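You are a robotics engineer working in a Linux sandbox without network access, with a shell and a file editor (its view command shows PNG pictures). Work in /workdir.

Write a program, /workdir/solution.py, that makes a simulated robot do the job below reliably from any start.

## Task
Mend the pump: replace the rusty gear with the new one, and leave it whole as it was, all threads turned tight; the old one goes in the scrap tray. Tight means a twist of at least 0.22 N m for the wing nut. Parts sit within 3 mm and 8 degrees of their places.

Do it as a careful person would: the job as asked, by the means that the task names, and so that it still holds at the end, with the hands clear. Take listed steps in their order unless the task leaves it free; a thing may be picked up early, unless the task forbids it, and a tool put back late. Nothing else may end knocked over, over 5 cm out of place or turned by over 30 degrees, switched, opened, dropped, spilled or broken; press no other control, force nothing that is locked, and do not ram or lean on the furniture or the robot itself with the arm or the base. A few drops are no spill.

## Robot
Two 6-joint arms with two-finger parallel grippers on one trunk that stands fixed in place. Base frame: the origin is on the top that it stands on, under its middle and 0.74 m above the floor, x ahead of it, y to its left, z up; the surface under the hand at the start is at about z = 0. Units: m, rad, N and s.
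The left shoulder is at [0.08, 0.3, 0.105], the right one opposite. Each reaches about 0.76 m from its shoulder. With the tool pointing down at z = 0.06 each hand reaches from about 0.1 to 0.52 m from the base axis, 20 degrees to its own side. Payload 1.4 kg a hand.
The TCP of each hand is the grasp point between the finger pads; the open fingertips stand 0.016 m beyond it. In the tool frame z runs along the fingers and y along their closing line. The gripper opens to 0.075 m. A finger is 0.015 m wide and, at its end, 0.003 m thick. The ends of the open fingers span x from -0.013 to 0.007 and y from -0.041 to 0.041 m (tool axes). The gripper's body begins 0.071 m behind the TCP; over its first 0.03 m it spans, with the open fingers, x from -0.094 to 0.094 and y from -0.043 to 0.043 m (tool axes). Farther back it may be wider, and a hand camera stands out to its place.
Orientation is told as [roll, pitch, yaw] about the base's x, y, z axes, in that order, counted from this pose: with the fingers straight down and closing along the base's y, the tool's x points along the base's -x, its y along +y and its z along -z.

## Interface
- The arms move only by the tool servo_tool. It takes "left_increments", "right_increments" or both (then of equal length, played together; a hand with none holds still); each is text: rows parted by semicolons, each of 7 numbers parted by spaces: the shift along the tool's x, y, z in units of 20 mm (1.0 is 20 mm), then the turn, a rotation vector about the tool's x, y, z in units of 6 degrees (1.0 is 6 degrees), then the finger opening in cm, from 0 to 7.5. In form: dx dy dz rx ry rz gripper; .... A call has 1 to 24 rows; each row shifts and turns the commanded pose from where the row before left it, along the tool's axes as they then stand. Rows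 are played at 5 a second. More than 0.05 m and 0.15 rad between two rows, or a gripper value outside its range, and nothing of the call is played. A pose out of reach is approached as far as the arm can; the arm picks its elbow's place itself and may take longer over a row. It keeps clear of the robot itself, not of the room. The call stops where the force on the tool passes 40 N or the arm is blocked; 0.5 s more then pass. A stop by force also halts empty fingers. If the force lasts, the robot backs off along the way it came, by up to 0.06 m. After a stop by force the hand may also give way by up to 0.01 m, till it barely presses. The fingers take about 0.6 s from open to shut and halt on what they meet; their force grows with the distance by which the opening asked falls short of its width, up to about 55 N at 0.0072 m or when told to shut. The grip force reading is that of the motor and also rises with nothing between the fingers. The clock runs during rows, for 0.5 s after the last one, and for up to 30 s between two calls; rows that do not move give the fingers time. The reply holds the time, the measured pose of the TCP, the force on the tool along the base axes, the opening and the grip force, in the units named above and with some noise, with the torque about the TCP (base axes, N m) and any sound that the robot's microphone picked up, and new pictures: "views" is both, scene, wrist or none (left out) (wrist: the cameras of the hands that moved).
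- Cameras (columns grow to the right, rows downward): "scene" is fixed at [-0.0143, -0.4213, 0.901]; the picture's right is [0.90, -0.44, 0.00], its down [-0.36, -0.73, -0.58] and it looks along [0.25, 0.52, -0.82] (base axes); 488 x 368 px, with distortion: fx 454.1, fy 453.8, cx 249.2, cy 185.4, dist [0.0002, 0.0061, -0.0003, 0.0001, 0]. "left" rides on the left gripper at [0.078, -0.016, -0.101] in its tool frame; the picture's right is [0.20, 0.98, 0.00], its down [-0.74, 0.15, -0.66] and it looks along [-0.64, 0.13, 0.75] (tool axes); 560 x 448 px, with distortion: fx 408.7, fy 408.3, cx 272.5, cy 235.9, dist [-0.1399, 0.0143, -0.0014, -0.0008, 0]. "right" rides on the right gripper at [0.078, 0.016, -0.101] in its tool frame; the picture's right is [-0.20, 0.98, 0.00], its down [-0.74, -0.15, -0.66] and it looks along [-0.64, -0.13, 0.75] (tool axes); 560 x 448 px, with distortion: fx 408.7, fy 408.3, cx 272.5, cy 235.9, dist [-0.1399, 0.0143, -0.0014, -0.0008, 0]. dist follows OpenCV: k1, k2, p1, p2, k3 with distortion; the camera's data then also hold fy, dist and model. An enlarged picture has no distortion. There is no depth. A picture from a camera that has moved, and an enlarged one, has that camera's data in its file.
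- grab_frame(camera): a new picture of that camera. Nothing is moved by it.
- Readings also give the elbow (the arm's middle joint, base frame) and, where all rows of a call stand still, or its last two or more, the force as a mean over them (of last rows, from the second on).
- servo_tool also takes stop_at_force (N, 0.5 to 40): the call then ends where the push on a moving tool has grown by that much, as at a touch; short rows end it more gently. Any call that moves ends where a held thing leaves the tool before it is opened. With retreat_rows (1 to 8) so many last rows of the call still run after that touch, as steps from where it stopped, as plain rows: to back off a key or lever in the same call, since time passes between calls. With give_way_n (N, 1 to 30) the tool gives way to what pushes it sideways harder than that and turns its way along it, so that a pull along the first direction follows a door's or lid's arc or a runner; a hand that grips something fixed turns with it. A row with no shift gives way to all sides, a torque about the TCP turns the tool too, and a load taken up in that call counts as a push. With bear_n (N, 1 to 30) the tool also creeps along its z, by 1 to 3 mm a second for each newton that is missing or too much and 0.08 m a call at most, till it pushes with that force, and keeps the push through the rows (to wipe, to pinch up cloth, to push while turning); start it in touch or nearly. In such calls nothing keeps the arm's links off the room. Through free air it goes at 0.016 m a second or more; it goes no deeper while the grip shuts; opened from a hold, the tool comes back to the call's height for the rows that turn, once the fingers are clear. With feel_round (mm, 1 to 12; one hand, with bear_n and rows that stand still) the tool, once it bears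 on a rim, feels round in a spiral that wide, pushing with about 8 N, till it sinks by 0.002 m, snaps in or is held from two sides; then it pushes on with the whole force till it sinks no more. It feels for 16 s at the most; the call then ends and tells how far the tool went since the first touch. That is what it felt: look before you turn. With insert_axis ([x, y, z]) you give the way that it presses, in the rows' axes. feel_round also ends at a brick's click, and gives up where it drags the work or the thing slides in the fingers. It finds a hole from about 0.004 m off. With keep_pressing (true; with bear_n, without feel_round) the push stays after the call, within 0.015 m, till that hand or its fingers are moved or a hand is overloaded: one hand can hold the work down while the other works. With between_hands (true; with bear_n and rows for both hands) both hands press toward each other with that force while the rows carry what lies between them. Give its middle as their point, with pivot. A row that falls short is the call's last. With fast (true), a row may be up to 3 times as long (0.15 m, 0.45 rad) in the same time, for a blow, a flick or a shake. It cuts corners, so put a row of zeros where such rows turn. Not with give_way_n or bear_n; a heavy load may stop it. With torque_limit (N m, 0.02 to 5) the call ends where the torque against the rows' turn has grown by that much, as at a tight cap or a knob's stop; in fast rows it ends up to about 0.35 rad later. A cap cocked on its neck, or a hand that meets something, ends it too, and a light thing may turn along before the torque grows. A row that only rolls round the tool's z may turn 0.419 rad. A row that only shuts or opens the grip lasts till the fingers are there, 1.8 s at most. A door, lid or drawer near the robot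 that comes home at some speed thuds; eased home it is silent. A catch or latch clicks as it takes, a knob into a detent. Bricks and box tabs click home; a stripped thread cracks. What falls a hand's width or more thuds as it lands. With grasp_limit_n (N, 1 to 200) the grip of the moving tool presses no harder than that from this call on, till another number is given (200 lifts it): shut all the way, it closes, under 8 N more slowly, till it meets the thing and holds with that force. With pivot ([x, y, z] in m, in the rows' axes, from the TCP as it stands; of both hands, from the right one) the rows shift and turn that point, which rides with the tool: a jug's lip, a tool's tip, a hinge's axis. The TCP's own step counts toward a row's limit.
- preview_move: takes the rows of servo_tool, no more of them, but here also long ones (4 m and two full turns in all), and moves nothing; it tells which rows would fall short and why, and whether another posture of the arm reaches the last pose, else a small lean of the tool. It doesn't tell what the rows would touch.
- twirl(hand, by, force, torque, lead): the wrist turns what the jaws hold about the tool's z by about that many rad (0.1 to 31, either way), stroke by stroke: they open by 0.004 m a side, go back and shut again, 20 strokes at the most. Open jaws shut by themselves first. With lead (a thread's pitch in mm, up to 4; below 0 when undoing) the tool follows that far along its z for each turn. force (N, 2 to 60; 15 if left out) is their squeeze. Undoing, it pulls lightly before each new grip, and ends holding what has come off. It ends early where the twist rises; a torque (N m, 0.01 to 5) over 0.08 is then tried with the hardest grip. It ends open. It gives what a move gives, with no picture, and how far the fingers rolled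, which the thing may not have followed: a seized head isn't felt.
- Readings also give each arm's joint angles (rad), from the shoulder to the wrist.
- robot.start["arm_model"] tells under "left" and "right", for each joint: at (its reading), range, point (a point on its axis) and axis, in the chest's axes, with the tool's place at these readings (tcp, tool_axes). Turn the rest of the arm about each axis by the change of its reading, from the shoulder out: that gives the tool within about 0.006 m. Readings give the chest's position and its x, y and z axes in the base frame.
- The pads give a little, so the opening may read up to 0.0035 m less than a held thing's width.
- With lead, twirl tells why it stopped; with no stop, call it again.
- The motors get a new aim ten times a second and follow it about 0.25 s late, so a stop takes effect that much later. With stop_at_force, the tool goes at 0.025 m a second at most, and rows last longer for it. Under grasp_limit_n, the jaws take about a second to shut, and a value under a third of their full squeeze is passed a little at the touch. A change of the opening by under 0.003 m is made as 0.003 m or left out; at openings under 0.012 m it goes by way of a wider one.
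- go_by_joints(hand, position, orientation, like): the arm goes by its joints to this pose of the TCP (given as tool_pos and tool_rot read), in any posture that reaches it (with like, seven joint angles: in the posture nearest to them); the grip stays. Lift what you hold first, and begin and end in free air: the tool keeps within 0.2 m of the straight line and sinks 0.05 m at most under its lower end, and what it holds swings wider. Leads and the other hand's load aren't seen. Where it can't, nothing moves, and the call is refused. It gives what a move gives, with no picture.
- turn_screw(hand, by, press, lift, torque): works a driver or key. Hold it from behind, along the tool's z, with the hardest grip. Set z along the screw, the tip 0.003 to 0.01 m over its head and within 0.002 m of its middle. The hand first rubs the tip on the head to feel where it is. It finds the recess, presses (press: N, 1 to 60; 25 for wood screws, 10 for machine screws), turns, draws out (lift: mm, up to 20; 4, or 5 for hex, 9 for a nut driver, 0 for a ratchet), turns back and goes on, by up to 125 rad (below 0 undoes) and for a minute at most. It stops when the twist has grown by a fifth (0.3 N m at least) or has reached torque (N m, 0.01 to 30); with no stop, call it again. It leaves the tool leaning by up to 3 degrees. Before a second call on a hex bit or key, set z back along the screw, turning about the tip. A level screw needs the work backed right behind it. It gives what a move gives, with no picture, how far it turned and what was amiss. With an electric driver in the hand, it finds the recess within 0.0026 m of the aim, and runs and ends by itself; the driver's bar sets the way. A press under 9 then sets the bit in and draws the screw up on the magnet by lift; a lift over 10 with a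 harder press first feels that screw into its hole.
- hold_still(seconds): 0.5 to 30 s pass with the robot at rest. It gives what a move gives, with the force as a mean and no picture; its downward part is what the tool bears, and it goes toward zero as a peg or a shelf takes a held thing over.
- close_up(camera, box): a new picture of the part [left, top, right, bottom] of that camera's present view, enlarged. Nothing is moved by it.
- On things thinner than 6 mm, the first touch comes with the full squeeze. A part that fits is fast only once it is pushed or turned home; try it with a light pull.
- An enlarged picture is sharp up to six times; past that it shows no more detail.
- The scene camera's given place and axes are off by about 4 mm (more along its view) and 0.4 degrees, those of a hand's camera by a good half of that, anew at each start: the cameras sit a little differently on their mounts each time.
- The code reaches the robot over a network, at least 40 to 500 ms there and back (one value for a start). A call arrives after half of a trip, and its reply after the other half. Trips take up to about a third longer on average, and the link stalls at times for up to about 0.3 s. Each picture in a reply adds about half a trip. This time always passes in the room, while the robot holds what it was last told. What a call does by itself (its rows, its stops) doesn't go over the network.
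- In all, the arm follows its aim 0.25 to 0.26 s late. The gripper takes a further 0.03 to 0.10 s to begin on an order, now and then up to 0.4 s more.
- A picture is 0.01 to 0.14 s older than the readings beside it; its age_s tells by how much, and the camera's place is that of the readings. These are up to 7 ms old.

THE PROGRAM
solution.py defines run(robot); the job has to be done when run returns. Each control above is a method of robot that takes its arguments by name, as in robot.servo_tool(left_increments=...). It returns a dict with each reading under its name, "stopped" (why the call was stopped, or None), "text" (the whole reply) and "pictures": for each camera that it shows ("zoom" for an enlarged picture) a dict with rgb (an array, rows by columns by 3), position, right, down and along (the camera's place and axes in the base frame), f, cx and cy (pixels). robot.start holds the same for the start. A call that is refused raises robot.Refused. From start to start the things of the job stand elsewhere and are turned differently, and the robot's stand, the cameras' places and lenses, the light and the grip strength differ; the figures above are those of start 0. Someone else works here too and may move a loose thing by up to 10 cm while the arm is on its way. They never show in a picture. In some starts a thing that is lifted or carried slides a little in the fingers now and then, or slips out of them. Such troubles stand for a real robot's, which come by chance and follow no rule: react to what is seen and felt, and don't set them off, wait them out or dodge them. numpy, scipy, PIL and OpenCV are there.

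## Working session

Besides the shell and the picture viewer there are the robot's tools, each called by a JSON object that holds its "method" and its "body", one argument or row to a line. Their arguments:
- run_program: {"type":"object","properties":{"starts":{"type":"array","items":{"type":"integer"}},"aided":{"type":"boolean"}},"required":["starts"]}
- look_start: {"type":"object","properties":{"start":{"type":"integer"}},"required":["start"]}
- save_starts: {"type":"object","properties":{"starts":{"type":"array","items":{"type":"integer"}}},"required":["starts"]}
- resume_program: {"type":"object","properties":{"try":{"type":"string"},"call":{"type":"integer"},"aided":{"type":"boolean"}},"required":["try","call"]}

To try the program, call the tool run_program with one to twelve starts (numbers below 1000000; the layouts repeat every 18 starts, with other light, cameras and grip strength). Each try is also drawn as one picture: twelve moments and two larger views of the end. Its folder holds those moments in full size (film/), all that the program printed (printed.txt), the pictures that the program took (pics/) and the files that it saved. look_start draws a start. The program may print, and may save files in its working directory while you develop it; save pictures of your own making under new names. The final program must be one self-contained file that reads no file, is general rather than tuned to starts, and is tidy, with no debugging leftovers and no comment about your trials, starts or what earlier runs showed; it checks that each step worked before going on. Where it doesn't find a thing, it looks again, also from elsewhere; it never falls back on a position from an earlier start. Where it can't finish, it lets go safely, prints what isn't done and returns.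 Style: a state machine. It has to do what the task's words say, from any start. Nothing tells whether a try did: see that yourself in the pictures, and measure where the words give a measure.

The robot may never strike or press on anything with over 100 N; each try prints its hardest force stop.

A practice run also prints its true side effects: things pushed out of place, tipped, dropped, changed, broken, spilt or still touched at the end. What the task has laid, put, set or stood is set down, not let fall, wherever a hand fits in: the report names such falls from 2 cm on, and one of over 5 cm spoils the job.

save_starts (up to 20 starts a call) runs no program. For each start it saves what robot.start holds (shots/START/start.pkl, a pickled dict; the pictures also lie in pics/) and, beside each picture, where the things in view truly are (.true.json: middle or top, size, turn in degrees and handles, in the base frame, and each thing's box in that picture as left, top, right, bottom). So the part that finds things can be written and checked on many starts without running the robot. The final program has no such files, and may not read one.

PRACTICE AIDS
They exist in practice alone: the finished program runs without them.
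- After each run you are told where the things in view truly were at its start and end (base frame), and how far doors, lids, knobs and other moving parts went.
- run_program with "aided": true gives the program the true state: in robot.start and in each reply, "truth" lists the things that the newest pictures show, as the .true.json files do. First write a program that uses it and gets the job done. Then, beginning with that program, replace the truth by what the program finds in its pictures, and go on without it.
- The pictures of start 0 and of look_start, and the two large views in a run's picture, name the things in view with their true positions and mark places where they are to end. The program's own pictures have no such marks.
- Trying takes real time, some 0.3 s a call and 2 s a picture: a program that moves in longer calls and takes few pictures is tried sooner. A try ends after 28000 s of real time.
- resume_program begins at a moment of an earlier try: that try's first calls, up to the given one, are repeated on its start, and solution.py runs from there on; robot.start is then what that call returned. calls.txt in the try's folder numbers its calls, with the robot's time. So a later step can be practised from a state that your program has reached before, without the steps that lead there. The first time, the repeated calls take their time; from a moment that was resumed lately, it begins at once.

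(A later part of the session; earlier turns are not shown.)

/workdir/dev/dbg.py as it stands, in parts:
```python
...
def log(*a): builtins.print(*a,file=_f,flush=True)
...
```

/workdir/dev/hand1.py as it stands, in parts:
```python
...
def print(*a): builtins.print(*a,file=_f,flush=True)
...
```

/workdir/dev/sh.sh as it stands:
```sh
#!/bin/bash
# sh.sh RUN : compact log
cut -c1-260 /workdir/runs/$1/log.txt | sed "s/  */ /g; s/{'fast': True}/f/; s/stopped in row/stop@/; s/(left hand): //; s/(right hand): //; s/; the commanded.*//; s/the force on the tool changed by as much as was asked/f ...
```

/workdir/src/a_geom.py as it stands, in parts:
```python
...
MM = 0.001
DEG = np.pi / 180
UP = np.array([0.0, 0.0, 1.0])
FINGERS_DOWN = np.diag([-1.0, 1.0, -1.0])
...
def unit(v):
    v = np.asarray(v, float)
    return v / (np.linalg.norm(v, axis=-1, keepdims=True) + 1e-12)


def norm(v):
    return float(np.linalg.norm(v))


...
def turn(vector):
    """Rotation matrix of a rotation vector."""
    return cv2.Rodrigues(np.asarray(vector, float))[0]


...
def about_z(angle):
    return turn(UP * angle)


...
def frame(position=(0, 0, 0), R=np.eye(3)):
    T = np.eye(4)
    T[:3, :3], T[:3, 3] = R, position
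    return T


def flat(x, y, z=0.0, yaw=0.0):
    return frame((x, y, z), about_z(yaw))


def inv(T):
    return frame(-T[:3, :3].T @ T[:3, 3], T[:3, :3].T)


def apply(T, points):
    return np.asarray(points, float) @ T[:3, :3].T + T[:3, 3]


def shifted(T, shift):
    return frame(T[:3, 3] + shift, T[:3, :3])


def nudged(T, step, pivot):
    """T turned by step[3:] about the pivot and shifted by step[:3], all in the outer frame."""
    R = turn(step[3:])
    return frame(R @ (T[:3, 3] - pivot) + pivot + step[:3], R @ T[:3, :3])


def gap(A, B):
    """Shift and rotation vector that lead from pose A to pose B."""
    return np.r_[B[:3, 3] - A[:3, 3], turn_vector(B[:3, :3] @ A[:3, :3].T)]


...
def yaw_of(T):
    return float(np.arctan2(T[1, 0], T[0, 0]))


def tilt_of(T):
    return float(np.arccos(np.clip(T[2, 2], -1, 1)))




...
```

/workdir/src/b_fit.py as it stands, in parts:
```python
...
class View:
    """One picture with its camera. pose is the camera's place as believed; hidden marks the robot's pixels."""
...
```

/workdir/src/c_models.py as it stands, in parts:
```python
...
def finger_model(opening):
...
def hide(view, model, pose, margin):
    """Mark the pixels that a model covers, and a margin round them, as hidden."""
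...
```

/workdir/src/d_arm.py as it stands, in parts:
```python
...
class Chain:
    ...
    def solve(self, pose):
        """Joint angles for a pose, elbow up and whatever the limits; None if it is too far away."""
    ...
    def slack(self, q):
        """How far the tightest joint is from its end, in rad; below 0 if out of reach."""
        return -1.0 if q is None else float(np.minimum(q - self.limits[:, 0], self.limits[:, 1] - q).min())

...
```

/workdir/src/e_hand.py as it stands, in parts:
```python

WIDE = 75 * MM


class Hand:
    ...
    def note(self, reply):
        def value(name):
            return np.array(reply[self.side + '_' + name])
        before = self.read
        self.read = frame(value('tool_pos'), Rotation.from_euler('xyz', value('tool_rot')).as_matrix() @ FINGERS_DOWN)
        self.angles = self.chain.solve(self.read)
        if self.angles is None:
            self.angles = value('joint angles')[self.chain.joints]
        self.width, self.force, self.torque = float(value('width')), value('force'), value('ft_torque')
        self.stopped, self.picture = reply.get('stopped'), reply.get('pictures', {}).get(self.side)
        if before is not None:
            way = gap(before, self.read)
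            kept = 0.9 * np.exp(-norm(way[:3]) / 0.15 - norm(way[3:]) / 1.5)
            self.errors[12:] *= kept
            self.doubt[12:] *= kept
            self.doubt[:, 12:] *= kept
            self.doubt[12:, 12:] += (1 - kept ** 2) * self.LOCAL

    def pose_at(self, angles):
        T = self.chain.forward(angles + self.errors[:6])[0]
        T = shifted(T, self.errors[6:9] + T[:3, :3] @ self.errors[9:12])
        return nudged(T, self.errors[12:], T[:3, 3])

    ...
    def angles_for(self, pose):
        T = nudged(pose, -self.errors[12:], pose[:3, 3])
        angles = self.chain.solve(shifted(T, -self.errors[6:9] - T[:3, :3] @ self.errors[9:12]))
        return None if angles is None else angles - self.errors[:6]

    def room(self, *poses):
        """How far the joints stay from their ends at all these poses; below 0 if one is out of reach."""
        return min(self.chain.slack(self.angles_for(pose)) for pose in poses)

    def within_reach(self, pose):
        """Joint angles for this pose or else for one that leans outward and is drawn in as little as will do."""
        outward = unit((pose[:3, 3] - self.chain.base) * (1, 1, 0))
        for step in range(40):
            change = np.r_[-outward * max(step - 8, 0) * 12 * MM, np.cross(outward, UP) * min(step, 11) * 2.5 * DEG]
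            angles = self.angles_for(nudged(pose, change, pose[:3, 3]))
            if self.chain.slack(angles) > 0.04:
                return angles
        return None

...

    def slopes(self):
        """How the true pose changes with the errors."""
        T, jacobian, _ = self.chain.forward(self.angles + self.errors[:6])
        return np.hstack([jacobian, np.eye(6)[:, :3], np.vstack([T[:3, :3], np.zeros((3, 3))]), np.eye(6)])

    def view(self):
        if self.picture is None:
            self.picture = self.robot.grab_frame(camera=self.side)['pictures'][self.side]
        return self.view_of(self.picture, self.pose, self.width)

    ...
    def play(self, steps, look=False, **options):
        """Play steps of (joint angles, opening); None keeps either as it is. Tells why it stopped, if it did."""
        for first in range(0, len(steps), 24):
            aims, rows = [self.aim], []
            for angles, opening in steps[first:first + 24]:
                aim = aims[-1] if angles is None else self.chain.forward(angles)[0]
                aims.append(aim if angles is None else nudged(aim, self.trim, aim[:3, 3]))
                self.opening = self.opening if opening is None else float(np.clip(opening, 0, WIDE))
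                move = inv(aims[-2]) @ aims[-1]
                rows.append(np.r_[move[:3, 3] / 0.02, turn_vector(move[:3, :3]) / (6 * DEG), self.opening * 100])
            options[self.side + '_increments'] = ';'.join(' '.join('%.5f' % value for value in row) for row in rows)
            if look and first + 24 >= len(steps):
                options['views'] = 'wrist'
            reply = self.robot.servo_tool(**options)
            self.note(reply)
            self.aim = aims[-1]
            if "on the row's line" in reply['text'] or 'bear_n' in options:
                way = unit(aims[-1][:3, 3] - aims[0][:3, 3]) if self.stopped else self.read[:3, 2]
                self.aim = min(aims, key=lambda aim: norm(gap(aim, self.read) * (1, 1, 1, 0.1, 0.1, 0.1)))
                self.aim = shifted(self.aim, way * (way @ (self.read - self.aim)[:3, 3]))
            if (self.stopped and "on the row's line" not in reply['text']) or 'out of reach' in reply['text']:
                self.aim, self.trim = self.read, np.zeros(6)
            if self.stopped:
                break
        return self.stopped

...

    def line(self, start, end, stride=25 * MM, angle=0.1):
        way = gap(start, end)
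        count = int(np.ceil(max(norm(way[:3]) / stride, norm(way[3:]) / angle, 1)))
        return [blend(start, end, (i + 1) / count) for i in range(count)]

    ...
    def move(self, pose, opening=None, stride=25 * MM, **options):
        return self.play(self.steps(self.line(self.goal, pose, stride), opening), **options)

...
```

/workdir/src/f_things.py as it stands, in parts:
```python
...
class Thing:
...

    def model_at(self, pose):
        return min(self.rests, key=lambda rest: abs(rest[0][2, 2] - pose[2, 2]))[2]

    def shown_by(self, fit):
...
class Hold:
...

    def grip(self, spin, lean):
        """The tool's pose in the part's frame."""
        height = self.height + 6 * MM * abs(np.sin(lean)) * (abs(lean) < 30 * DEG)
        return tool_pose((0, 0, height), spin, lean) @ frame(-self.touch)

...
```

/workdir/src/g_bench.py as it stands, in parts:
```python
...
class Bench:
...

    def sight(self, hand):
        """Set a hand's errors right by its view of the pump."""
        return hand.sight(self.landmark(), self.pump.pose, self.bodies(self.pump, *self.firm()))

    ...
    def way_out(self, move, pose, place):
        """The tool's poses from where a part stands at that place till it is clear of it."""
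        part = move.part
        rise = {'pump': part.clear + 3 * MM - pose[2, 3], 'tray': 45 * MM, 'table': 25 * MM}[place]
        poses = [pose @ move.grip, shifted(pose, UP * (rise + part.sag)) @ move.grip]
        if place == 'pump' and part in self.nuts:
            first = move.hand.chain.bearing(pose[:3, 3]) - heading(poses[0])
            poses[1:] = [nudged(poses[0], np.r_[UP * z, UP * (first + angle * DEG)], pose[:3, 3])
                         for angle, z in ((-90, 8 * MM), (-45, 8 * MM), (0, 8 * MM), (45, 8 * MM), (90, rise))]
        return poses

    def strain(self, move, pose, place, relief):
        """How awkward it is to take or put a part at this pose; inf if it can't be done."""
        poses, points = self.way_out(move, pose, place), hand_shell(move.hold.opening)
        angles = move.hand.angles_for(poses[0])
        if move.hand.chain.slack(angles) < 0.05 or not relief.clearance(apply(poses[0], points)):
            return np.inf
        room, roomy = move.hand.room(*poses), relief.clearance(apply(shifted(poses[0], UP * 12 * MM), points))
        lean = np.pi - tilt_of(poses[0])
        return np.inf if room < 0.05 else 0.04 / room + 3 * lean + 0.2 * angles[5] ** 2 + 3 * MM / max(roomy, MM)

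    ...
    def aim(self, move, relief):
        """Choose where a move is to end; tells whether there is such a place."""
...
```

View /workdir/start0/pics/000_scene.png

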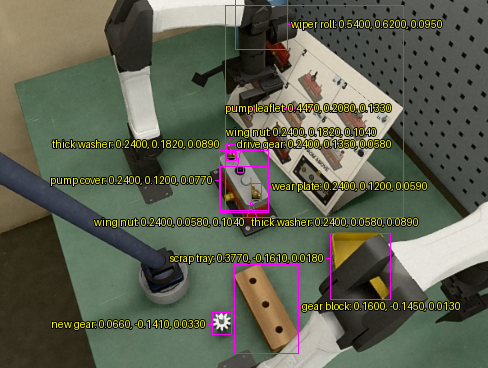

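```bash
cd /workdir && ./dev/sh.sh 013_start43 | cut -c1-230 | sed -n '1,12p;36,52p;88,150p'; cat dev/e9.py; ls runs/013_start43 runs/013_start43/pics | head -30
```

```text
#1 l t=2.1 n7 [249.6 201.6 169.3] y-39.9 t9.8 F [-0.1 0.3 0.3] T [-0.01 -0.01 0.03] w0.0/0  |sTrue [-4.8 -0.7 3.4 -1.5 0.4 1.2]
#2 l t=4.7 n8 [337.9 170.9 140.6] y-89.9 t4.7 F [0.1 0.7 0.5] T [0.03 -0.01 0.] w0.0/0  |sTrue [2.2 1.2 -1.1 -0.4 -0.3 -0.1]
#3 l t=7.7 n11 [279. 139.9 149.8] y-17.6 t9.4 F [1.9 -1.2 0.5] T [0.02 0.05 -0.02] w0.0/0  |sTrue [0.1 -0. -0.4 -0. 0.3 -0.6]
#4 l t=9.4 n4 [239. 241.3 159.6] y-27.9 t5.2 F [2.1 -1.1 2.4] T [-0.02 -0.06 0.01] w0.0/0 
lean 0.0
#6 l t=12.2 n10 [337.6 182.3 139.7] y-89.6 t0.4 F [-2.2 1.3 0.4] T [0.01 0.01 0.02] w47.8/48  |sTrue [0.1 -0.2 0.1 -0.2 -0.2 0.]
#7 l t=13.4 n2 [339.2 181.6 112.3] y-89.8 t0.3 F [-0.3 0.2 0.3] T [-0.05 0. 0.01] w47.8/48 
#8 l t=14.2 n1 [339.7 182.7 110.3] y-90.0 t0.3 F [-0.7 -1.1 0.8] T [-0.04 -0.01 0.02] w47.8/48 
#9 l t=15.0 n1 [339.9 182.3 110.1] y-90.1 t0.1 F [0.3 0.3 0.7] T [0.03 0.05 0.02] w47.8/48 
#10 l t=15.9 n1 [340.7 182.2 110.9] y-90.1 t0.1 F [-1.6 1.2 -1.] T [-0.04 -0.03 0.01] w47.8/48  |sTrue [0.7 -0.5 -0.5 -0.2 -0.1 -0.]
#12 l t=17.0 n1 [341.1 181.2 111.] y-90.1 t0.1 F [-1.7 1.7 -1.1] T [-0.04 0.03 0.03] w47.8/48 
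#40 l t=98.9 n14 [340. 184. 118.6] y66.3 t0.5 F [3.5 -1.9 0.5] T [0.09 0.02 -0.06] w14.8/12 f  | wing nut [0.34, 0.182, 0.111] -132.0 0 | wing nut [0.34, 0.058, 0.104] -90.0 0
#42 l t=102.1 n11 [339. 184.4 117.6] y-113.0 t0.6 F [3.5 -0.7 0.5] T [0.01 -0.02 0.06] w47.8/48 f 
#43 l t=105.7 n14 [339.8 183.3 118.9] y66.1 t0.1 F [1.4 -1.2 0.3] T [0. 0.02 -0.07] w14.8/12 f  | wing nut [0.34, 0.182, 0.113] 47.0 1 | wing nut [0.34, 0.058, 0.104] -90.0 0
#45 l t=107.3 n4 [340.5 183.2 126.] y66.1 t0.2 F [-0.3 0. -1.8] T [0. 0.01 -0.04] w14.8/12 {'sf': 4}  | wing nut [0.341, 0.182, 0.12] 47.0 1 | wing nut [0.34, 0.058, 0.104] -90.0 0
#47 l t=110.5 n12 [204.4 422.2 135.1] y-11.8 t0.5 F [2.7 -0.1 0.2] T [0.07 0. 0.01] w14.8/12 
#48 l t=112.2 n5 [201.8 423.6 26.4] y-11.8 t0.4 F [-0.4 -1.4 1.4] T [-0.01 0.02 0.02] w14.8/12 
#49 l t=114.2 n8 [202.6 422.9 17.] y-12.1 t0.2 F [-0.9 0.3 1.] T [0. -0.01 -0.03] w14.8/12 {'sf': 3} stop@ 7 force; the c stopped in row 7 (left hand): the force on the to | wing nut [0.206, 0.42, 0.011] -31.0 2 | wing nut [0.34, 
#50 l t=115.6 n3 [202.9 422.6 17.] y-12.3 t0.2 F [-1.7 0.3 0.2] T [0.03 0.03 -0.03] w34.8/35 
#51 l t=116.6 n2 [203.3 423.3 48.7] y-12.1 t0.3 F [-1.8 -1.3 -0.1] T [0. -0.05 -0.02] w34.8/35 
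#52 l t=118.2 n4 [203.9 423.2 130.4] y-12.2 t0.3 F [-0.6 -0.9 -1.3] T [0. -0.01 -0.03] w0.0/0  | wing nut [0.206, 0.42, 0.01] -31.0 0 | wing nut [0.34, 0.058, 0.104] -90.0 0
lean 0.0
#53 l t=122.3 n17 [341.1 60.3 142.4] y-90.4 t5.9 F [-2.8 2.4 -2.2] T [-0.01 -0.03 -0.02] w48.0/48  |sTrue [0.5 0.6 -0.6 0.1 -0.2 -0.1]
#54 l t=123.5 n2 [338.6 61.2 114.9] y-90.9 t0.4 F [1. -0.7 1.5] T [0.01 0.08 -0.01] w48.0/48 
#55 l t=124.3 n1 [339. 57.6 109.3] y-90.2 t0.4 F [-3.3 1.7 -0.9] T [-0.02 0.04 -0.01] w48.0/48 
#56 l t=125.2 n1 [341.5 57.3 111.4] y-89.8 t0.2 F [-4.1 4.3 -2.8] T [0.01 0.01 -0.06] w48.0/48 
#57 l t=126.0 n1 [340.2 58.8 109.6] y-89.6 t0.3 F [2.7 -2.5 1.1] T [0.05 0.01 -0.02] w48.0/48  |sTrue [0.2 -0.1 -0.4 0. 0. -0.2]
#59 l t=127.1 n1 [339.5 57.8 109.7] y-89.9 t0.1 F [0. 0.2 -1.1] T [0.02 0.03 -0.04] w48.0/48 
#101 l t=234.9 n1 [338.7 182.6 101.5] y-23.0 t0.1 F [-2.5 1.6 -0.9] T [0. 0.01 -0.03] w40.0/40 
#102 l t=235.7 n1 [340.9 181.3 102.8] y-22.9 t0.4 F [-1.7 1.8 -1.2] T [-0.01 0.02 -0.02] w40.0/40 
#103 l t=236.5 n1 [341.6 182. 102.8] y-22.7 t0.1 F [0.7 0.5 0.2] T [-0.01 -0.01 0.01] w40.0/40 
#105 l t=238.1 n3 [341.2 182.5 102.2] y-22.7 t0.0 F [0.7 -0.2 0.8] T [0. 0.01 -0.03] w20.8/18 
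#106 l t=240.0 n6 [341.6 182.8 130.2] y-22.7 t0.1 F [-0.2 1.1 -2.] T [0.02 -0.03 0.] w20.8/18 
#107 l t=242.3 n8 [323. 422.4 133.8] y16.7 t0.1 F [-2.8 -1. -1.2] T [0.02 -0.01 0.01] w20.8/18 
#108 l t=243.9 n5 [321.1 421.9 27.3] y16.4 t0.4 F [0.1 0.1 1.2] T [0.02 0.01 -0.01] w20.8/18 
#109 l t=246.1 n7 [321.6 422.6 15.9] y16.3 t0.3 F [-0.5 -0.2 1.2] T [0.05 0. -0.04] w20.8/18 {'sf': 3} stop@ 7 force; the c stopped in row 7 (left hand): the force on the to | thick washer [0.322, 0.419, 0.004] -51.0 0 | thick was
#110 l t=247.5 n3 [322. 422.1 16.] y16.2 t0.2 F [-1.3 0.1 -1.2] T [0. 0. 0.] w40.8/41 
#111 l t=248.5 n2 [324.5 422.5 46.7] y16.1 t0.2 F [-0.1 1. -2.8] T [0.03 -0.04 -0.04] w40.8/41 
#112 l t=250.0 n4 [322.9 422.8 128.2] y16.2 t0.2 F [-0.7 -0.5 -1.3] T [-0.01 -0.04 0.03] w0.0/0  | thick washer [0.322, 0.419, 0.004] -51.0 0 | thick washer [0.34, 0.058, 0.089] -90.0 0
#113 l t=253.5 n14 [333.5 61.1 129.3] y-42.2 t3.3 F [-3.3 3.3 -2.2] T [-0.01 0.01 -0.04] w40.0/40  |sTrue [-0.4 0.7 -0.3 0.1 0.1 -0.1]
#114 l t=254.8 n2 [333.9 60.7 102.9] y-42.0 t3.2 F [3.4 -3.1 2.] T [0.05 0. -0.04] w40.0/40 
#115 l t=255.6 n1 [342.4 58.5 104.] y-41.3 t3.3 F [-4.1 2.5 -2.1] T [0.01 -0.02 0.] w40.0/40 
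#116 l t=256.4 n1 [340.1 57.2 104.] y-40.4 t3.2 F [-0.8 1.5 -0.2] T [-0.03 -0.01 -0.04] w40.0/40 
#117 l t=257.2 n1 [339.8 58.2 102.] y-40.6 t2.7 F [-1.9 2.2 -0.2] T [0. 0. 0.] w40.0/40 
#119 l t=258.8 n3 [338.9 58.3 101.6] y-40.5 t2.9 F [0.9 -0.3 3.6] T [-0.01 0.02 0.03] w20.8/18 
#120 l t=260.6 n6 [340.6 57.1 128.1] y-40.4 t3.1 F [-3.3 3.2 -2.] T [0.01 -0.03 0.] w20.8/18 
#121 l t=263.9 n13 [381.3 421.7 133.7] y16.4 t3.1 F [3.2 0. 2.1] T [0. 0.03 0.01] w20.8/18 
#122 l t=265.6 n5 [381.5 424.1 28.6] y16.3 t3.5 F [0. -0.4 0.5] T [0.02 0.05 0.04] w20.8/18 
#123 l t=268.1 n8 [382.8 421.5 14.9] y15.9 t3.5 F [2.2 0.6 -0.1] T [-0.02 -0.01 0.01] w20.8/18 {'sf': 3} stop@ 8 force; the c stopped in row 8 (left hand): the force on the to | thick washer [0.322, 0.419, 0.004] -51.0 0 | thick w
#124 l t=269.5 n3 [383.6 419. 15.3] y16.4 t3.5 F [1.2 -0.1 1.] T [-0.07 0.07 -0.02] w40.8/41 
#125 l t=270.6 n2 [381.3 420.1 46.5] y16.6 t3.3 F [0. 0.5 -1.8] T [-0.02 -0.04 0.02] w40.8/41 
#126 l t=272.0 n4 [381.7 420.8 131.4] y16.2 t3.2 F [0.2 -0.1 -2.6] T [-0.02 -0.04 0.] w0.0/0  | thick washer [0.322, 0.419, 0.004] -51.0 0 | thick washer [0.383, 0.419, 0.004] -34.0 0
#127 l t=275.9 n16 [339.3 172.3 141.3] y-90.7 t5.0 F [1.3 -0.9 0.8] T [0.03 -0.03 0.03] w0.0/0  |sTrue [-0.1 -0.6 -0.1 -0. -0.3 -0.]
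#128 l t=278.9 n11 [277.6 144. 150.8] y-18.5 t9.9 F [3. -0.9 1.] T [0.02 0.05 -0.04] w0.0/0  |sTrue [-0.5 0.3 0.1 0. 0.2 -0.3]
#129 l t=280.6 n4 [241. 243.9 159.4] y-29.2 t5.8 F [2.1 -1.4 1.2] T [0. -0.01 0.02] w0.0/0 
#131 l t=283.2 n9 [336.7 121. 143.7] y-90.7 t0.7 F [-0.8 1.2 0.6] T [-0.02 0.05 0.03] w75.0/75  |sTrue [-0. -0. -0.3 0. -0.2 0.2]
#132 l t=284.3 n2 [336.2 121.6 112.7] y-90.7 t0.1 F [0.9 -0.8 2.] T [0.06 0.01 0.] w75.0/75  |sTrue [-0.1 -0.2 0.4 0.1 -0. -0.2]
#133 l t=285.3 n1 [340.5 120.2 109.9] y-90.6 t0.2 F [-2.9 2.3 -1.4] T [0. 0. -0.01] w75.0/75 
#134 l t=286.1 n1 [340.4 120.3 109.7] y-90.0 t0.2 F [0.4 -1.4 1.7] T [-0.02 0.05 -0.07] w75.0/75 
#135 l t=287.9 n5 [340.9 119.9 83.4] y-89.9 t0.2 F [0.5 -0.2 1.3] T [0.02 0.03 -0.01] w75.0/75 {'sf': 8} 
#136 l t=288.7 n1 [340.2 120.1 82.4] y-89.9 t0.1 F [-0.5 -0.3 1.] T [-0.02 -0.02 -0.02] w75.0/75 
#138 l t=290.2 n3 [339.3 119.7 82.2] y-90.0 t0.2 F [2. -2.6 2.9] T [0.08 0.21 0.03] w56.0/0 
#139 l t=292.1 n6 [339.5 120.2 92.4] y-90.0 t0.3 F [-0.6 0.2 -6.5] T [0.02 -0.04 0.02] w56.0/0 
#140 l t=295.0 n11 [341.3 119.3 133.8] y-89.9 t0.6 F [-0.1 0.8 -6.] T [0.04 -0.04 0.03] w56.0/0  | drive gear [0.34, 0.135, 0.058] -90.0 0 | wear plate [0.34, 0.12, 0.059] -90.0 0 | pump cover [0.342, 0.118, 0.128] -90.0 1
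#142 l t=296.5 n3 [285.8 119.6 132.5] y-90.2 t0.5 F [1.4 -0.1 -4.4] T [0.03 -0.04 -0.01] w56.0/0 
#143 l t=298.5 n7 [360.2 309. 134.] y-90.5 t0.7 F [1.5 0.1 -3.3] T [0.01 -0.05 -0.02] w56.0/0 
#144 l t=300.2 n5 [359.5 309.3 28.7] y-90.5 t0.7 F [-0.1 -0.4 -2.1] T [0.04 0.05 0.04] w56.0/0 
#145 l t=302.1 n7 [359.5 309.7 17.9] y-90.7 t0.5 F [0. -0.4 0.4] T [0.1 0.13 0.04] w56.0/0 {'sf': 3} stop@ 6 force; the c stopped in row 6 (left hand): the force on the tool  | wear plate [0.34, 0.12, 0.059] -90.0 0 | pump cover [
#146 l t=303.6 n3 [359.6 310. 18.] y-90.6 t0.5 F [0.3 0.2 -0.4] T [-0.05 -0.02 0.04] w74.8/75 
#147 l t=304.6 n2 [361.6 311.2 51.3] y-90.5 t0.6 F [-0.4 0.2 -1.7] T [-0.02 0. 0.03] w74.8/75 
#148 l t=306.1 n4 [361.4 311. 130.6] y-91.2 t0.5 F [-1.7 0.5 -1.8] T [-0.03 -0.05 0.] w0.0/0  | wear plate [0.34, 0.12, 0.059] -90.0 0 | pump cover [0.36, 0.308, 0.014] -91.0 0
#149 l t=307.8 n5 [339.9 173.8 142.4] y-91.2 t5.2 F [-2.8 0.7 -2.6] T [0.03 -0.04 -0.04] w0.0/0  |sTrue [0.3 -0.8 -1.4 0.1 0. -0.1]
#150 l t=310.9 n11 [277.7 143.4 152.1] y-18.2 t10.0 F [1. -1. -0.9] T [0. -0.03 -0.05] w0.0/0  |sTrue [-1. -0.2 -0.6 0. 0. -0.3]
#151 l t=312.5 n4 [241.3 245.3 160.7] y-29.1 t5.7 F [-0.1 0.3 -0.4] T [-0.01 -0.06 0.05] w0.0/0 
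#153 l t=315.1 n9 [339. 122.9 140.5] y-90.5 t0.7 F [-0.8 -0.1 0.6] T [0.01 0.06 0.05] w75.0/75  |sTrue [0.3 -0.2 -1.7 -0. -0. 0.4]
#154 l t=316.3 n2 [337.5 122.7 110.] y-90.9 t0.2 F [3. -1.3 0.9] T [0.03 0.05 0.01] w75.0/75  |sTrue [0.2 -0.1 -0.4 -0. -0. -0.]
#155 l t=317.3 n1 [339.3 119.2 112.1] y-90.7 t0.4 F [-2. 1.9 -0.7] T [-0.03 -0.02 -0.01] w75.0/75 
#156 l t=318.1 n1 [341.2 119.2 109.8] y-90.0 t0.0 F [-0.9 0.6 1.6] T [0. 0.02 0.] w75.0/75 
#157 l t=318.9 n1 [339.9 120.2 109.3] y-90.0 t0.2 F [2.8 -1.5 1.4] T [0.01 0.02 -0.06] w75.0/75 
#158 l t=321.1 n7 [340.3 121.1 74.6] y-89.8 t0.1 F [0. -0.2 0.6] T [0.01 0.02 0.04] w75.0/75 {'sf': 8} 
#159 l t=321.9 n1 [340.2 119.8 72.2] y-89.9 t0.2 F [0.4 0.5 0.3] T [0. 0.01 -0.03] w75.0/75 
#161 l t=323.4 n3 [339.7 120.4 71.9] y-90.1 t0.5 F [-3.3 2.8 -0.3] T [-0.17 -0.13 -0.04] w56.0/0 
#162 l t=325.1 n5 [339.1 119.5 82.6] y-90.2 t0.8 F [-1.7 3.7 -6.1] T [0.04 -0.04 0.02] w56.0/0 
#163 l t=328.6 n14 [341.2 117.3 135.1] y-90.2 t0.3 F [-3.4 2.2 -7.9] T [0.04 -0.04 -0.02] w56.0/0  | drive gear [0.34, 0.135, 0.058] -90.0 0 | wear plate [0.342, 0.116, 0.122] -90.0 1 | pump cover [0.36, 0.308, 0.014] -91.0 0
#165 l t=330.1 n3 [286. 118.8 134.9] y-90.0 t0.6 F [2.1 -2.2 -3.3] T [0.05 -0.02 -0.03] w56.0/0 
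#166 l t=332.3 n8 [251.6 312.4 133.7] y-90.8 t0.8 F [2.4 -1.1 -3.] T [0.06 -0.06 0.03] w56.0/0 
#167 l t=334.0 n5 [250.8 311.2 27.3] y-91.1 t0.8 F [-0.1 0. -4.2] T [0.06 0.02 -0.01] w56.0/0 
#168 l t=336.0 n8 [250.2 310.8 17.2] y-91.2 t0.7 F [1.6 -0.7 2.1] T [-0.07 0.24 0.02] w56.0/0 {'sf': 3} stop@ 7 force; the c stopped in row 7 (left hand): the force on the to | wear plate [0.251, 0.309, 0.004] -91.0 0 | pump cover
#169 l t=337.4 n3 [250.5 312.3 17.1] y-91.1 t0.6 F [-1.2 -0.3 1.6] T [-0.03 0.03 0.01] w74.8/75 
#170 l t=338.4 n2 [250.8 313.2 46.5] y-90.9 t0.7 F [-0.5 -0.3 -1.6] T [-0.05 -0.02 0.03] w74.8/75 
#171 l t=339.9 n4 [249.6 314.5 128.7] y-90.9 t0.6 F [-0.2 -0.4 -1.4] T [-0.02 -0.02 -0.02] w0.0/0  | wear plate [0.251, 0.309, 0.004] -91.0 0 | pump cover [0.36, 0.308, 0.014] -91.0 0
def run(robot):
    h=Hand(robot,'left'); ch=h.chain; h.errors[:]=0
    def raw(poses,**k):
        rows=[]
        for a,b in zip(poses,poses[1:]):
            m=inv(a)@b; rows.append(np.r_[m[:3,3]/.02,turn_vector(m[:3,:3])/(6*DEG),4.8])
        for i in range(0,len(rows),24): r=robot.servo_tool(left_increments=';'.join(' '.join('%.5f'%v for v in row) for row in rows[i:i+24]),**k)
        rep(r,poses[-1],str(len(rows))+str(k or ''))
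    def rep(r,T,tag):
        h.note(r); log('%-16s t=%.1f'%(tag,r['t']),mmd(gap(T,h.read)),np.round((h.angles-ch.solve(T))/DEG,2),*[l[:100] for l in r['text'].split('\n') if not l.startswith(('t:','left_','right_','chest','left joints','right joints'))])
    T0=h.read; raw([T0,T0]); rep(robot.hold_still(seconds=1),T0,'hold')
    A=tool_pose((.34,.25,.13),-np.pi/2-.18); raw([T0]+h.line(T0,A)); rep(robot.hold_still(seconds=1),A,'hold')
    def arc(n,tilt,off): return [A@frame(off,turn(tilt))@frame(R=about_z(-np.pi*k/n))@inv(frame(off,turn(tilt))) for k in range(n+1)]
    for name,way,k in (('pure',arc(8,(0,0,0),(0,0,0)),{}),('purefast',arc(8,(0,0,0),(0,0,0)),dict(fast=True)),('genfast',arc(9,(.03,.02,0),(.003,.002,0)),dict(fast=True)),('genslow',arc(24,(.03,.02,0),(.003,.002,0)),{})):
        log(name)
        for i in range(2):
            raw(way,**k); 
            if i: rep(robot.hold_still(seconds=.5),way[-1],'hold')
            raw(way[::-1],**k)
            if i: rep(robot.hold_still(seconds=.5),way[0],'hold')
    log('steps')
    T=A
    for ax in range(3):
        for s in [1]*5+[-1]*6+[1]:
            U=shifted(T,np.eye(3)[ax]*s*.7*MM); raw([T,U]); T=U
runs/013_start43:
calls.txt
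film
film.png
log.pkl
log.txt
pics
printed.txt
solution.py
z0.png
z1.png
zcover.png
zg.png
zhcover.png
zhplate.png
zopen.png
zplate.png

runs/013_start43/pics:
000_left.json
000_left.png
000_right.json
000_right.png
000_scene.json
000_scene.png
001_left.json
001_left.png
002_left.json
002_left.png
003_left.json
```

```bash
cd /workdir && cat tmp/fric.py; python3 tmp/fric.py 2>&1 | tail -30; sed -n 1,60p tmp/sv2.py; grep -h "stop" runs/012_start43/log.txt runs/011_start43/log.txt runs/009_start1/log.txt runs/008_start1/log.txt 2>/dev/null| cut -c1-420 | head -12
```

```text
exec(open('/workdir/dev/dv.py').read())
def survey_pose(chain,side,b,r,z,rel,lean):
    s=1 if side=='left' else -1
    b,rel,lean=s*b*DEG,s*rel*DEG,lean*DEG
    return frame(chain.base+[r*np.cos(b),r*np.sin(b),z],about_z(b)@turn((0,-lean,0))@about_z(rel)@FINGERS_DOWN)
ALL=[]
for d in sorted(glob.glob('/workdir/runs/010_*')):
    n=int(d.split('start')[1]); L=pickle.load(open(d+'/log.pkl','rb')); st=L[0][2]
    tt=[t for t in st['truth'] if t['name']=='pump cover']; c=np.array(tt[0]['centre']) if tt else np.array([.34,.12,.07])
    for side in ('right','left'):
        ch=Chain(st,side); T0=readT(st,side); dd=T0[:3,3]-ch.base; b=np.arctan2(dd[1],dd[0])
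        tg=[frame(ch.base+[.22*np.cos(b),.22*np.sin(b),.19],about_z(b)@turn((0,-.2,0))@FINGERS_DOWN)]
        tg+=[survey_pose(ch,side,*p) for p in [(45,.22,.26,88,24),(-15,.22,.21,88,12),(15,.18,.2,-22,12),(-30,.18,.2,-66,12),(-45,.14,.2,-88,24)]]
        s=1 if side=='left' else -1; b=ch.bearing(c); r=norm((c-ch.base)[:2])
        for db,rr,z,rel,lean in [(0,r-.06,.2,0,15),(8,r-.04,.19,-50,20),(-8,r-.04,.19,50,20),(0,r-.1,.17,0,5)]:
            T=survey_pose(ch,side,s*b/DEG+db,min(rr,.33),z,rel,lean)
            if ch.room(T)>0: tg.append(T)
        tg.append(survey_pose(ch,side,30,.17,.18,0,5))
        rs=[r for t,h,r in L[1:] if h==side]
        assert len(rs)==len(tg)
        cmd=T0.copy(); meas=T0; rows=[]
        for T,r in zip(tg,rs):
            if 'out of reach' in r['text']: break
            c2=cmd@inv(meas)@T; m2=readT(r,side)
            rows.append((ch.solve(m2)-ch.solve(c2),ch.solve(c2)-ch.solve(cmd),ch.solve(m2),gap(T,m2))); cmd,meas=c2,m2
        e=np.array([x[0] for x in rows])/DEG; dq=np.array([x[1] for x in rows])/DEG; q=np.array([x[2] for x in rows])
        if n in(36,45) and side=='left':
            for a,b_ in zip(e,dq): print(np.round(a,2),np.round(b_))
        out=[]
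        for j in range(6):
            A=np.c_[np.ones(len(e)),np.clip(dq[:,j]/3,-1,1)]
            if j==4: A=np.c_[A,np.sin(q[:,5])]
            x=np.linalg.lstsq(A,e[:,j],rcond=None)[0]; out.append('%5.2f%+.2f%s(%.2f)'%(x[0],x[1],'%+.2fs'%x[2] if j==4 else '',np.std(e[:,j]-A@x)))
        print(n,side[0],len(e),*out,np.round(np.sqrt((np.array([x[3][:3] for x in rows])**2).sum(1).mean())*1e3,1))
39 l 11  0.37-0.03(0.29) -0.07-0.17(0.28) -0.23-0.02(0.45)  0.01-0.10(0.36) -0.80-0.16+0.02s(0.40)  0.21-0.31(0.24) 3.1
41 r 11  0.19-0.20(0.28)  0.01-0.12(0.19) -0.55+0.25(0.43)  0.20+0.03(0.28) -0.56-0.15+0.09s(0.25)  0.04-0.23(0.18) 2.0
41 l 11  0.13-0.13(0.30)  0.02-0.07(0.21) -0.40+0.11(0.24)  0.12-0.01(0.32) -0.53-0.23+0.15s(0.30)  0.15-0.23(0.30) 2.6
42 r 11  0.17-0.13(0.17) -0.05-0.04(0.22) -0.50+0.42(0.58)  0.01-0.09(0.39) -0.67-0.29+0.11s(0.30)  0.09-0.24(0.12) 2.7
42 l 11  0.31-0.13(0.17)  0.18-0.10(0.21) -0.48-0.10(0.37)  0.11-0.08(0.37) -0.68-0.14+0.18s(0.42)  0.28-0.27(0.31) 3.1
44 r 11  0.17+0.11(0.20) -0.04-0.14(0.25) -0.33-0.15(0.41)  0.23-0.21(0.31) -0.58-0.20+0.04s(0.20)  0.06-0.30(0.31) 2.7
44 l 11  0.18-0.11(0.19)  0.06-0.03(0.19) -0.31+0.01(0.28) -0.01-0.14(0.42) -0.31-0.26+0.01s(0.30)  0.04-0.28(0.44) 3.6
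45 r 11  0.14-0.11(0.34) -0.07-0.08(0.30) -0.43+0.34(0.65)  0.02-0.18(0.32) -0.48-0.36-0.02s(0.12)  0.03-0.09(0.32) 2.8
[-0.39  0.4  -0.18 -0.28 -0.12 -0.  ] [  2. -35.  25.  -1.   0. -12.]
[ 0.24 -0.11  0.31 -0.12  0.25 -0.21] [-75. -13.  -3.   4.  -7.  73.]
[-0.18 -0.12 -0.22  0.58 -1.09 -0.76] [63.  6.  5.  0.  4.  2.]
[-0.12 -0.11 -0.24  0.75 -0.98  0.13] [-11.  -2.   2.  -1.   5. -91.]
[ 0.08 -0.34 -0.3  -0.27 -1.09  0.11] [ 53.  -4.   4.   1.   2. -37.]
[-0.07 -0.21 -0.69 -0.99 -1.02 -0.12] [ 32. -20.  11.   0.   9.  -7.]
[ 0.21 -0.21 -0.43 -0.3  -1.08 -0.35] [-30.  25. -15.  -4. -11.  60.]
[ 0.86 -0.11 -0.79 -0.35 -1.46  1.22] [  2.  -4.   6.  -7.   3. -40.]
[ 0.05 -0.14 -0.33 -0.71 -1.52 -0.52] [-5. -0.  0.  0. -7. 79.]
[ 0.19 -0.17 -0.79 -0.6  -1.68  0.33] [  3.   2.   1.  11.   3. -38.]
[ 0.72  0.15  1.16 -0.34 -1.42  0.2 ] [-75.   4.  -7.   0.   1.  -1.]
45 l 11  0.15-0.08(0.35) -0.09-0.00(0.19) -0.12-0.39(0.42) -0.24-0.09(0.48) -0.97-0.18+0.16s(0.52) -0.08-0.37(0.36) 3.1
48 r 11  0.19-0.05(0.30)  0.26+0.14(0.23) -0.91+0.45(0.66)  0.32-0.24(0.54) -0.65-0.32-0.06s(0.27)  0.03-0.35(0.36) 3.0
48 l 11  0.21-0.11(0.29) -0.07-0.21(0.31) -0.26-0.18(0.46)  0.07-0.03(0.27) -0.60-0.19+0.15s(0.42)  0.09-0.33(0.27) 3.5
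49 r 11  0.20+0.01(0.22)  0.14-0.08(0.18) -0.59+0.11(0.45)  0.36-0.08(0.32) -0.40-0.24+0.07s(0.21)  0.03-0.35(0.22) 2.5
49 l 11  0.26+0.02(0.21) -0.03-0.13(0.13) -0.42+0.04(0.40)  0.21-0.23(0.32) -0.63-0.17+0.27s(0.32)  0.19-0.27(0.25) 2.7
50 r 11  0.20-0.03(0.15)  0.00-0.09(0.25) -0.46+0.05(0.40)  0.25-0.04(0.23) -0.31-0.28+0.07s(0.17)  0.05-0.05(0.21) 2.1
50 l 11  0.28+0.03(0.31)  0.01+0.03(0.26) -0.13+0.06(0.48) -0.35-0.30(0.41) -0.65-0.25+0.11s(0.33)  0.11-0.23(0.30) 3.4
51 r 11  0.31-0.15(0.26) -0.03-0.15(0.19) -0.63+0.22(0.52)  0.22-0.05(0.33) -0.60-0.33+0.09s(0.27)  0.11-0.27(0.23) 2.6
51 l 11  0.34+0.09(0.18) -0.03-0.05(0.08) -0.24+0.02(0.32)  0.00-0.00(0.24) -0.68-0.08+0.13s(0.38)  0.35-0.15(0.31) 2.2
53 r 11  0.38-0.03(0.27) -0.02-0.19(0.23) -0.44+0.21(0.58)  0.09-0.08(0.30) -0.62-0.24-0.03s(0.34)  0.19-0.38(0.31) 2.5
53 l 11  0.30+0.07(0.44) -0.20-0.22(0.31) -0.21-0.19(0.42)  0.16-0.12(0.46) -0.57-0.33-0.12s(0.32)  0.17-0.33(0.31) 3.5
__name__='x'
exec(open('/workdir/tmp/sk.py').read())
def mk(p,pose,mount,w):
    v=View(p); v.pose=pose@mount; v.hidden[int(.83*v.height):]=True; hide(v,finger_model(w),pose,4); return v
IT=[]
for f in sorted(glob.glob('tmp/sv??.pkl')):
    D=pickle.load(open(f,'rb')); tt=D['tt']; off=(D['P'][:3,3]-tt['pump cover']['centre'])*(1,1,0)
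    X=tt['new gear']['centre']+off; n=0
    if tt['new gear']['tilt']>10: continue
    for x in D['views']:
        v=mk(*x); u=v.project(X)
        if v.shows(u,25) and .05<apply(inv(v.pose),X)[2]<.35 and n<4:
            n+=1; IT.append((f[6:8],v,flat(*X[:2],0,tt['new gear']['yaw']*DEG),[(whole,D['P'])]))
for top,side in ((BRIGHT,(62,95,80)),((170,170,178),(62,95,80)),((160,158,165),(70,95,80)),((150,145,152),(80,105,88))):
    g=Thing('g',gear_model(top,side),BRIGHT,34,32,TOOTH)
    fs=[spot(v,g,T,o,.012) for _,v,T,o in IT]; s=np.array([f.score for f in fs])
    ey=np.array([wrap(yaw_of(f.pose)-yaw_of(it[2]),TOOTH)/DEG for f,it in zip(fs,IT)]); e=np.array([norm((f.pose-it[2])[:2,3])*1e3 for f,it in zip(fs,IT)])
    print(top,side,np.percentile(s,[0,10,50,90]),np.percentile(abs(ey),[50,90,100]),np.percentile(e,[50,90,100]))
print([(it[0],round(x,2)) for it,x in zip(IT,s)])
#25 l t=53.3 n14 [347.4 194.9 110.9] y66.6 t4.3 F [0.1 0.8 0.3] T [ 0.06 -0.02  0.  ] w11.6/12 {'fast': True} stopped in row 14 (left hand): the held thing left the tool; the commanded pose is now the stopped in row 14 (left hand): the held thing left the tool; the commanded pose is now the measured one
#32 l t=75.4 n14 [346.  194.4 113.1] y66.5 t4.2 F [0.4 0.6 0.1] T [ 0.04 -0.04  0.03] w11.6/12 {'fast': True} stopped in row 14 (left hand): the held thing left the tool; the commanded pose is now the stopped in row 14 (left hand): the held thing left the tool; the commanded pose is now the measured one
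in     t=310.2 [340.1 180.9 110.9] [ -0.9  -0.6 -41.1] F [0.2 0.5 0.6] T [-0.11  0.2  -0.11] w 0.0374 54.5 stopped in row 7 (left hand): the torque grew by the amount asked; the commanded pose is now the measured one stopped in row 7 (left hand): the torque grew by the amount asked; the commanded pose is now the measured one
tight  t=334.6 [336.5 177.2 110.9] [ -1.5  -1.7 -82.3] F [-0.6  0.  -0.1] T [ 0.12 -0.55 -0.13] w 0.0238 54.5 stopped in row 3 (left hand): the held thing left the tool; the commanded pose is now the measured one stopped in row 3 (left hand): the held thing left the tool; the commanded pose is now the measured one
down   t=177.1 [340.5 180.6 120.7] [-0.9  0.9 89.9] F [-0.1  1.  -0.8] T [-0.03  0.    0.03] w 0.0151 13.3 stopped in row 11 (left hand): the force on the tool changed by as much as was asked; the commanded pose now lies on the row's line, as far along as the tool got stopped in row 11 (left hand): the force on the tool changed by as much as was asked; the commanded pose now lies on the row's line, as far along as th
pull   t=183.7 [339.5 181.1 117.7] [  0.7  -0.5 -89.5] F [ 1.  -0.3  0.7] T [-0.02  0.05  0.04] w 0.0151 13.5 stopped in row 3 (left hand): the force on the tool changed by as much as was asked; the commanded pose now lies on the row's line, as far along as the tool got stopped in row 3 (left hand): the force on the tool changed by as much as was asked; the commanded pose now lies on the row's line, as far along as t
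in     t=225.7 [339.1 181.  115.9] [-0.3  0.1 31.2] F [1.4 0.  1.2] T [-0.03 -0.01 -0.02] w 0.0177 1.4 stopped in row 4 (left hand): the held thing left the tool; the commanded pose is now the measured one stopped in row 4 (left hand): the held thing left the tool; the commanded pose is now the measured one
```

```bash
cd /workdir && cat > tmp/ff.py <<'E'
import pickle,glob,numpy as np
np.set_printoptions(precision=2,suppress=True,linewidth=170)
for d in sorted(glob.glob('/workdir/runs/010_*')):
    L=pickle.load(open(d+'/log.pkl','rb')); out=[]
    for side in ('right','left'):
        F=np.array([r[side+'_force'] for t,h,r in L[1:] if h==side]); T=np.array([r[side+'_ft_torque'] for t,h,r in L[1:] if h==side])
        out+= [np.abs(F).max(0),np.abs(T[:,2]).max()]
    print(d[-2:],*out)
E
python3 tmp/ff.py
```

```text
36 [1.5 3.1 1.8] 0.07 [1.4 1.7 2.2] 0.03
38 [2.6 3.3 2.5] 0.04 [3.  1.2 3.4] 0.04
39 [2.6 2.8 2.9] 0.04 [2.3 1.4 1.6] 0.04
41 [3.1 2.6 2.6] 0.05 [2.2 1.9 1.7] 0.03
42 [1.9 2.5 2.6] 0.06 [2.  2.2 2.4] 0.08
44 [2.8 2.5 2.1] 0.07 [1.3 1.4 1.7] 0.07
45 [1.7 3.7 2.3] 0.06 [1.9 1.7 2.2] 0.03
48 [2.1 2.4 2.2] 0.06 [3.5 2.1 2. ] 0.05
49 [2.3 2.3 2.1] 0.07 [2.  1.7 2.2] 0.03
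50 [2.9 3.1 2.1] 0.04 [2.8 0.9 2.5] 0.04
51 [2.7 3.4 2.3] 0.05 [2.1 2.2 2.5] 0.06
53 [1.5 3.7 2.3] 0.06 [2.2 1.4 2.1] 0.06
```

```bash
cd /workdir && cp -r src src_bak1 && python3 - <<'E'
import re
p='src/e_hand.py'; s=open(p).read()
a=s.index('    def within_reach'); b=s.index('    def slopes')
s=s[:a]+'''    def within_reach(self, pose, lean=28, inward=0.3, room=ROOM):
        """This pose or else one that leans outward, and then is drawn in, as little as will do; None if none does."""
        outward = unit((pose[:3, 3] - self.chain.base) * (1, 1, 0))
        changes = [(angle, inward and max(angle - 20, 0) * 5 * MM) for angle in range(lean)]
        for angle, drawn in changes + [(lean, drawn) for drawn in np.arange(0.04, inward, 0.012)]:
            other = nudged(pose, np.r_[-outward * drawn, np.cross(outward, UP) * angle * DEG], apply(pose, PADS))
            if self.room(other) >= room:
                return other
        return None

    def raised(self, angles, height):
        """The posture above this one with the tool at that height, unless it is higher already."""
        pose = self.pose_at(angles)
        higher = self.within_reach(shifted(pose, UP * (height - pose[2, 3]))) if height > pose[2, 3] + 4 * MM else None
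        return angles if higher is None else self.angles_for(higher)

    def posture(self, bearing, reach, height, roll, lean):
        """Joint angles from the tool's place round the arm's foot; the angles, in degrees, count outward."""
        bearing, roll = np.multiply((bearing, roll), np.sign(self.chain.base[1]) * DEG)
        R = about_z(bearing) @ turn((0, -lean * DEG, 0)) @ about_z(roll) @ FINGERS_DOWN
        return self.chain.solve(frame(self.chain.base + about_z(bearing) @ (reach, 0, height), R))

'''+s[b:]
a=s.index('    def view(self)'); b=s.index('    def sight(')
s=s[:a]+'''    def snapshot(self):
        """The camera's present picture with the readings that go with it."""
        if self.picture is None:
            self.picture = self.robot.grab_frame(camera=self.side)['pictures'][self.side]
        return self.picture, self.angles, self.width

    def view(self, snapshot=None):
        picture, angles, width = snapshot or self.snapshot()
        view, pose = View(picture), self.pose_at(angles)
        view.pose = pose @ self.mount
        view.hidden[int(0.83 * view.height):] = True
        hide(view, finger_model(width), pose, 4)
        return view

'''+s[b:]
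a=s.index('''            if "on the row's line" in reply'''); b=s.index('    def line(')
s=s[:a]+'''            if self.touched:
                way = unit(aims[-1][:3, 3] - aims[0][:3, 3])
                self.aim = min(aims, key=lambda aim: norm(gap(aim, self.read) * (1, 1, 1, 0.1, 0.1, 0.1)))
                self.ease(way)
            elif self.stopped or 'feel_round' in options or 'out of reach' in reply['text']:
                self.aim, self.trim = self.read, np.zeros(6)
            if self.stopped:
                break
        return self.stopped

    def steps(self, poses, opening=None):
        """Steps through these poses, each brought within the joints' ranges."""
        steps = []
        for pose in poses:
            eased = self.within_reach(pose, 10, 0, ROOM / 2)
            angles = self.angles_for(pose if eased is None else eased)
            if angles is not None:
                steps.append((np.clip(angles, self.chain.limits[:, 0] + 0.02, self.chain.limits[:, 1] - 0.02), opening))
        return steps

'''+s[b:]
s=s.replace('''                self.ease(way)
''','''                self.aim = shifted(self.aim, way * (way @ (self.read - self.aim)[:3, 3]))
''')
s=s.replace('''reply.get('pictures', {}).get(self.side)
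''','''reply.get('pictures', {}).get(self.side)
        self.touched = "on the row's line" in (self.stopped or '')
''')
s=s.replace('''WIDE = 75 * MM
''','''WIDE, PADS, ROOM = 75 * MM, (0, 0, 11 * MM), 0.05
''')
s=s.replace('''    def grip(self''','''    def press(self, pose, force):
        """Go straight toward a pose till something is in the way; tells how far short of it the tool stays.

        The joints' friction feels like a touch too, so a touch counts only if a harder push gains nothing.
        """
        way, short = unit((pose - self.pose)[:3, 3]), np.inf
        for push in force + np.array([0, 4, 4, 5, 6, 7]):
            self.move(pose, stride=2.5 * MM, stop_at_force=float(push))
            before, short = short, way @ (pose - self.pose)[:3, 3]
            if not self.touched or before - short < 1.2 * MM:
                break
        return short

    def relax(self):
        """Stop pushing up or down."""
        rise = UP * (self.read - self.aim)[2, 3]
        self.trim = self.trim * (1, 1, 0, 1, 1, 1)
        self.move(shifted(self.goal, rise))

    def regain(self):
        """In free air: if the arm stands far from its aim, take where it stands for the aim."""
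        miss = gap(self.read, self.aim)
        if norm(miss[:3]) > 12 * MM or norm(miss[3:]) > 2 * DEG:
            self.aim, self.trim = self.read, np.zeros(6)

    def grip(self''')
open(p,'w').write(s)

p='src/f_things.py'; s=open(p).read()
s=s.replace('''    def model_at(self, pose):
        return min(self.rests, key=lambda rest: abs(rest[0][2, 2] - pose[2, 2]))[2]
''','''    def rest_at(self, pose):
        return min(self.rests, key=lambda rest: abs(rest[0][2, 2] - pose[2, 2]))

    def model_at(self, pose):
        return self.rest_at(pose)[2]

    def resting(self, pose, floor=0.0):
        """The pose like this one in which it rests on a level floor."""
        rest = self.rest_at(pose)[0]
        yaw = np.arctan2(pose[1, 2], pose[0, 2]) if abs(rest[2, 2]) < 0.5 else yaw_of(pose @ inv(rest))
        level = flat(0, 0, floor, yaw) @ rest
        return shifted(level, (apply(pose, self.middle) - apply(level, self.middle)) * (1, 1, 0))
''')
open(p,'w').write(s)

p='src/g_bench.py'; s=open(p).read()
s=s.replace('''                         for angle, z in ((-90, 8 * MM), (-45, 8 * MM), (0, 8 * MM), (45, 8 * MM), (90, rise))]
        return poses
''','''                         for angle, z in ((-90, 8 * MM), (-45, 8 * MM), (0, 8 * MM), (45, 8 * MM), (90, rise))]
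            eased = [move.hand.within_reach(pose, 9, 0) for pose in poses]
            poses = [pose if other is None else other for pose, other in zip(poses, eased)]
        return poses
''')
s=s.replace("slack(angles) < 0.05","slack(angles) < ROOM").replace("room < 0.05 else","room < ROOM else")
s=s.replace("lean = np.pi - tilt_of(poses[0])","lean = np.pi - min(map(tilt_of, poses))")
open(p,'w').write(s)
E
python3 tmp/pl.py 6 11 2 0 | tr '|' '\n' | paste -sd' ' | fold -w 200
```

```text
6 5s win:L l0 h-44>0(220 20 0)   win:L l0 h-59>0(360 220 0)   was:L l6 h1>0(200 80 0)   was:L l0 h1>35(300 220 0)   cov:L l3 h-51>0(140 40 0)   wea:L l0 h-51>0(320 300 0)   rus:R l16 h39>0   new:L l9 
h7>-40   wea:L l0 h0>-51   cov:L l3 h0>-51   was:L l0 h20>0   was:L l6 h0>0   win:L l0 h0>90   win:L l0 h0>90 11 4s win:L l0 h-44>-35(240 80 0)   win:L l0 h-59>0(360 220 0)   was:L l6 h1>0(180 60 0)  
 was:L l0 h1>0(300 240 0)   cov:L l3 h-51>-35(400 280 0)   wea:L l0 h-51>0(120 -40 0)   rus:R l16 h39>0   new:L l3 h7>-34   wea:L l0 h0>-51   cov:L l3 h-35>-51   was:L l0 h0>0   was:L l6 h0>0   win:L 
l0 h0>90   win:L l0 h-35>90 2 3s win:L l0 h-63>0(240 120 0)   win:L l0 h-86>0(340 380 0)   was:L l0 h-3>0(300 80 0)   was:L l0 h4>0(280 360 0)   cov:L l0 h-74>0(280 440 0)   wea:L l0 h-74>0(120 80 0) 
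  rus:L l9 h-41>0   new*:R l-90 h112>-30(143 -37 17)   new*:R l-60 h-33>-104(300 -100 0)   new:L l9 h-3>-69   wea:L l0 h0>-74   cov:L l0 h0>-74   was:L l0 h0>0   was:L l0 h0>0   win:L l0 h0>90   win:L
 l0 h0>90 0 3s win:L l0 h-37>0(140 60 0)   win:L l0 h-57>35(160 -0 0)   was:L l0 h-7>35(220 -20 0)   was:L l0 h3>70(280 300 0)   cov:L l0 h-45>0(240 440 0)   wea:L l0 h-45>-35(160 500 0)   rus:R l12 h
24>0   new:L l0 h-89>-40   wea:L l0 h-35>-45   cov:L l0 h0>-45   was:L l0 h10>0   was:L l0 h-25>0   win:L l0 h35>90   win:L l0 h0>90
```

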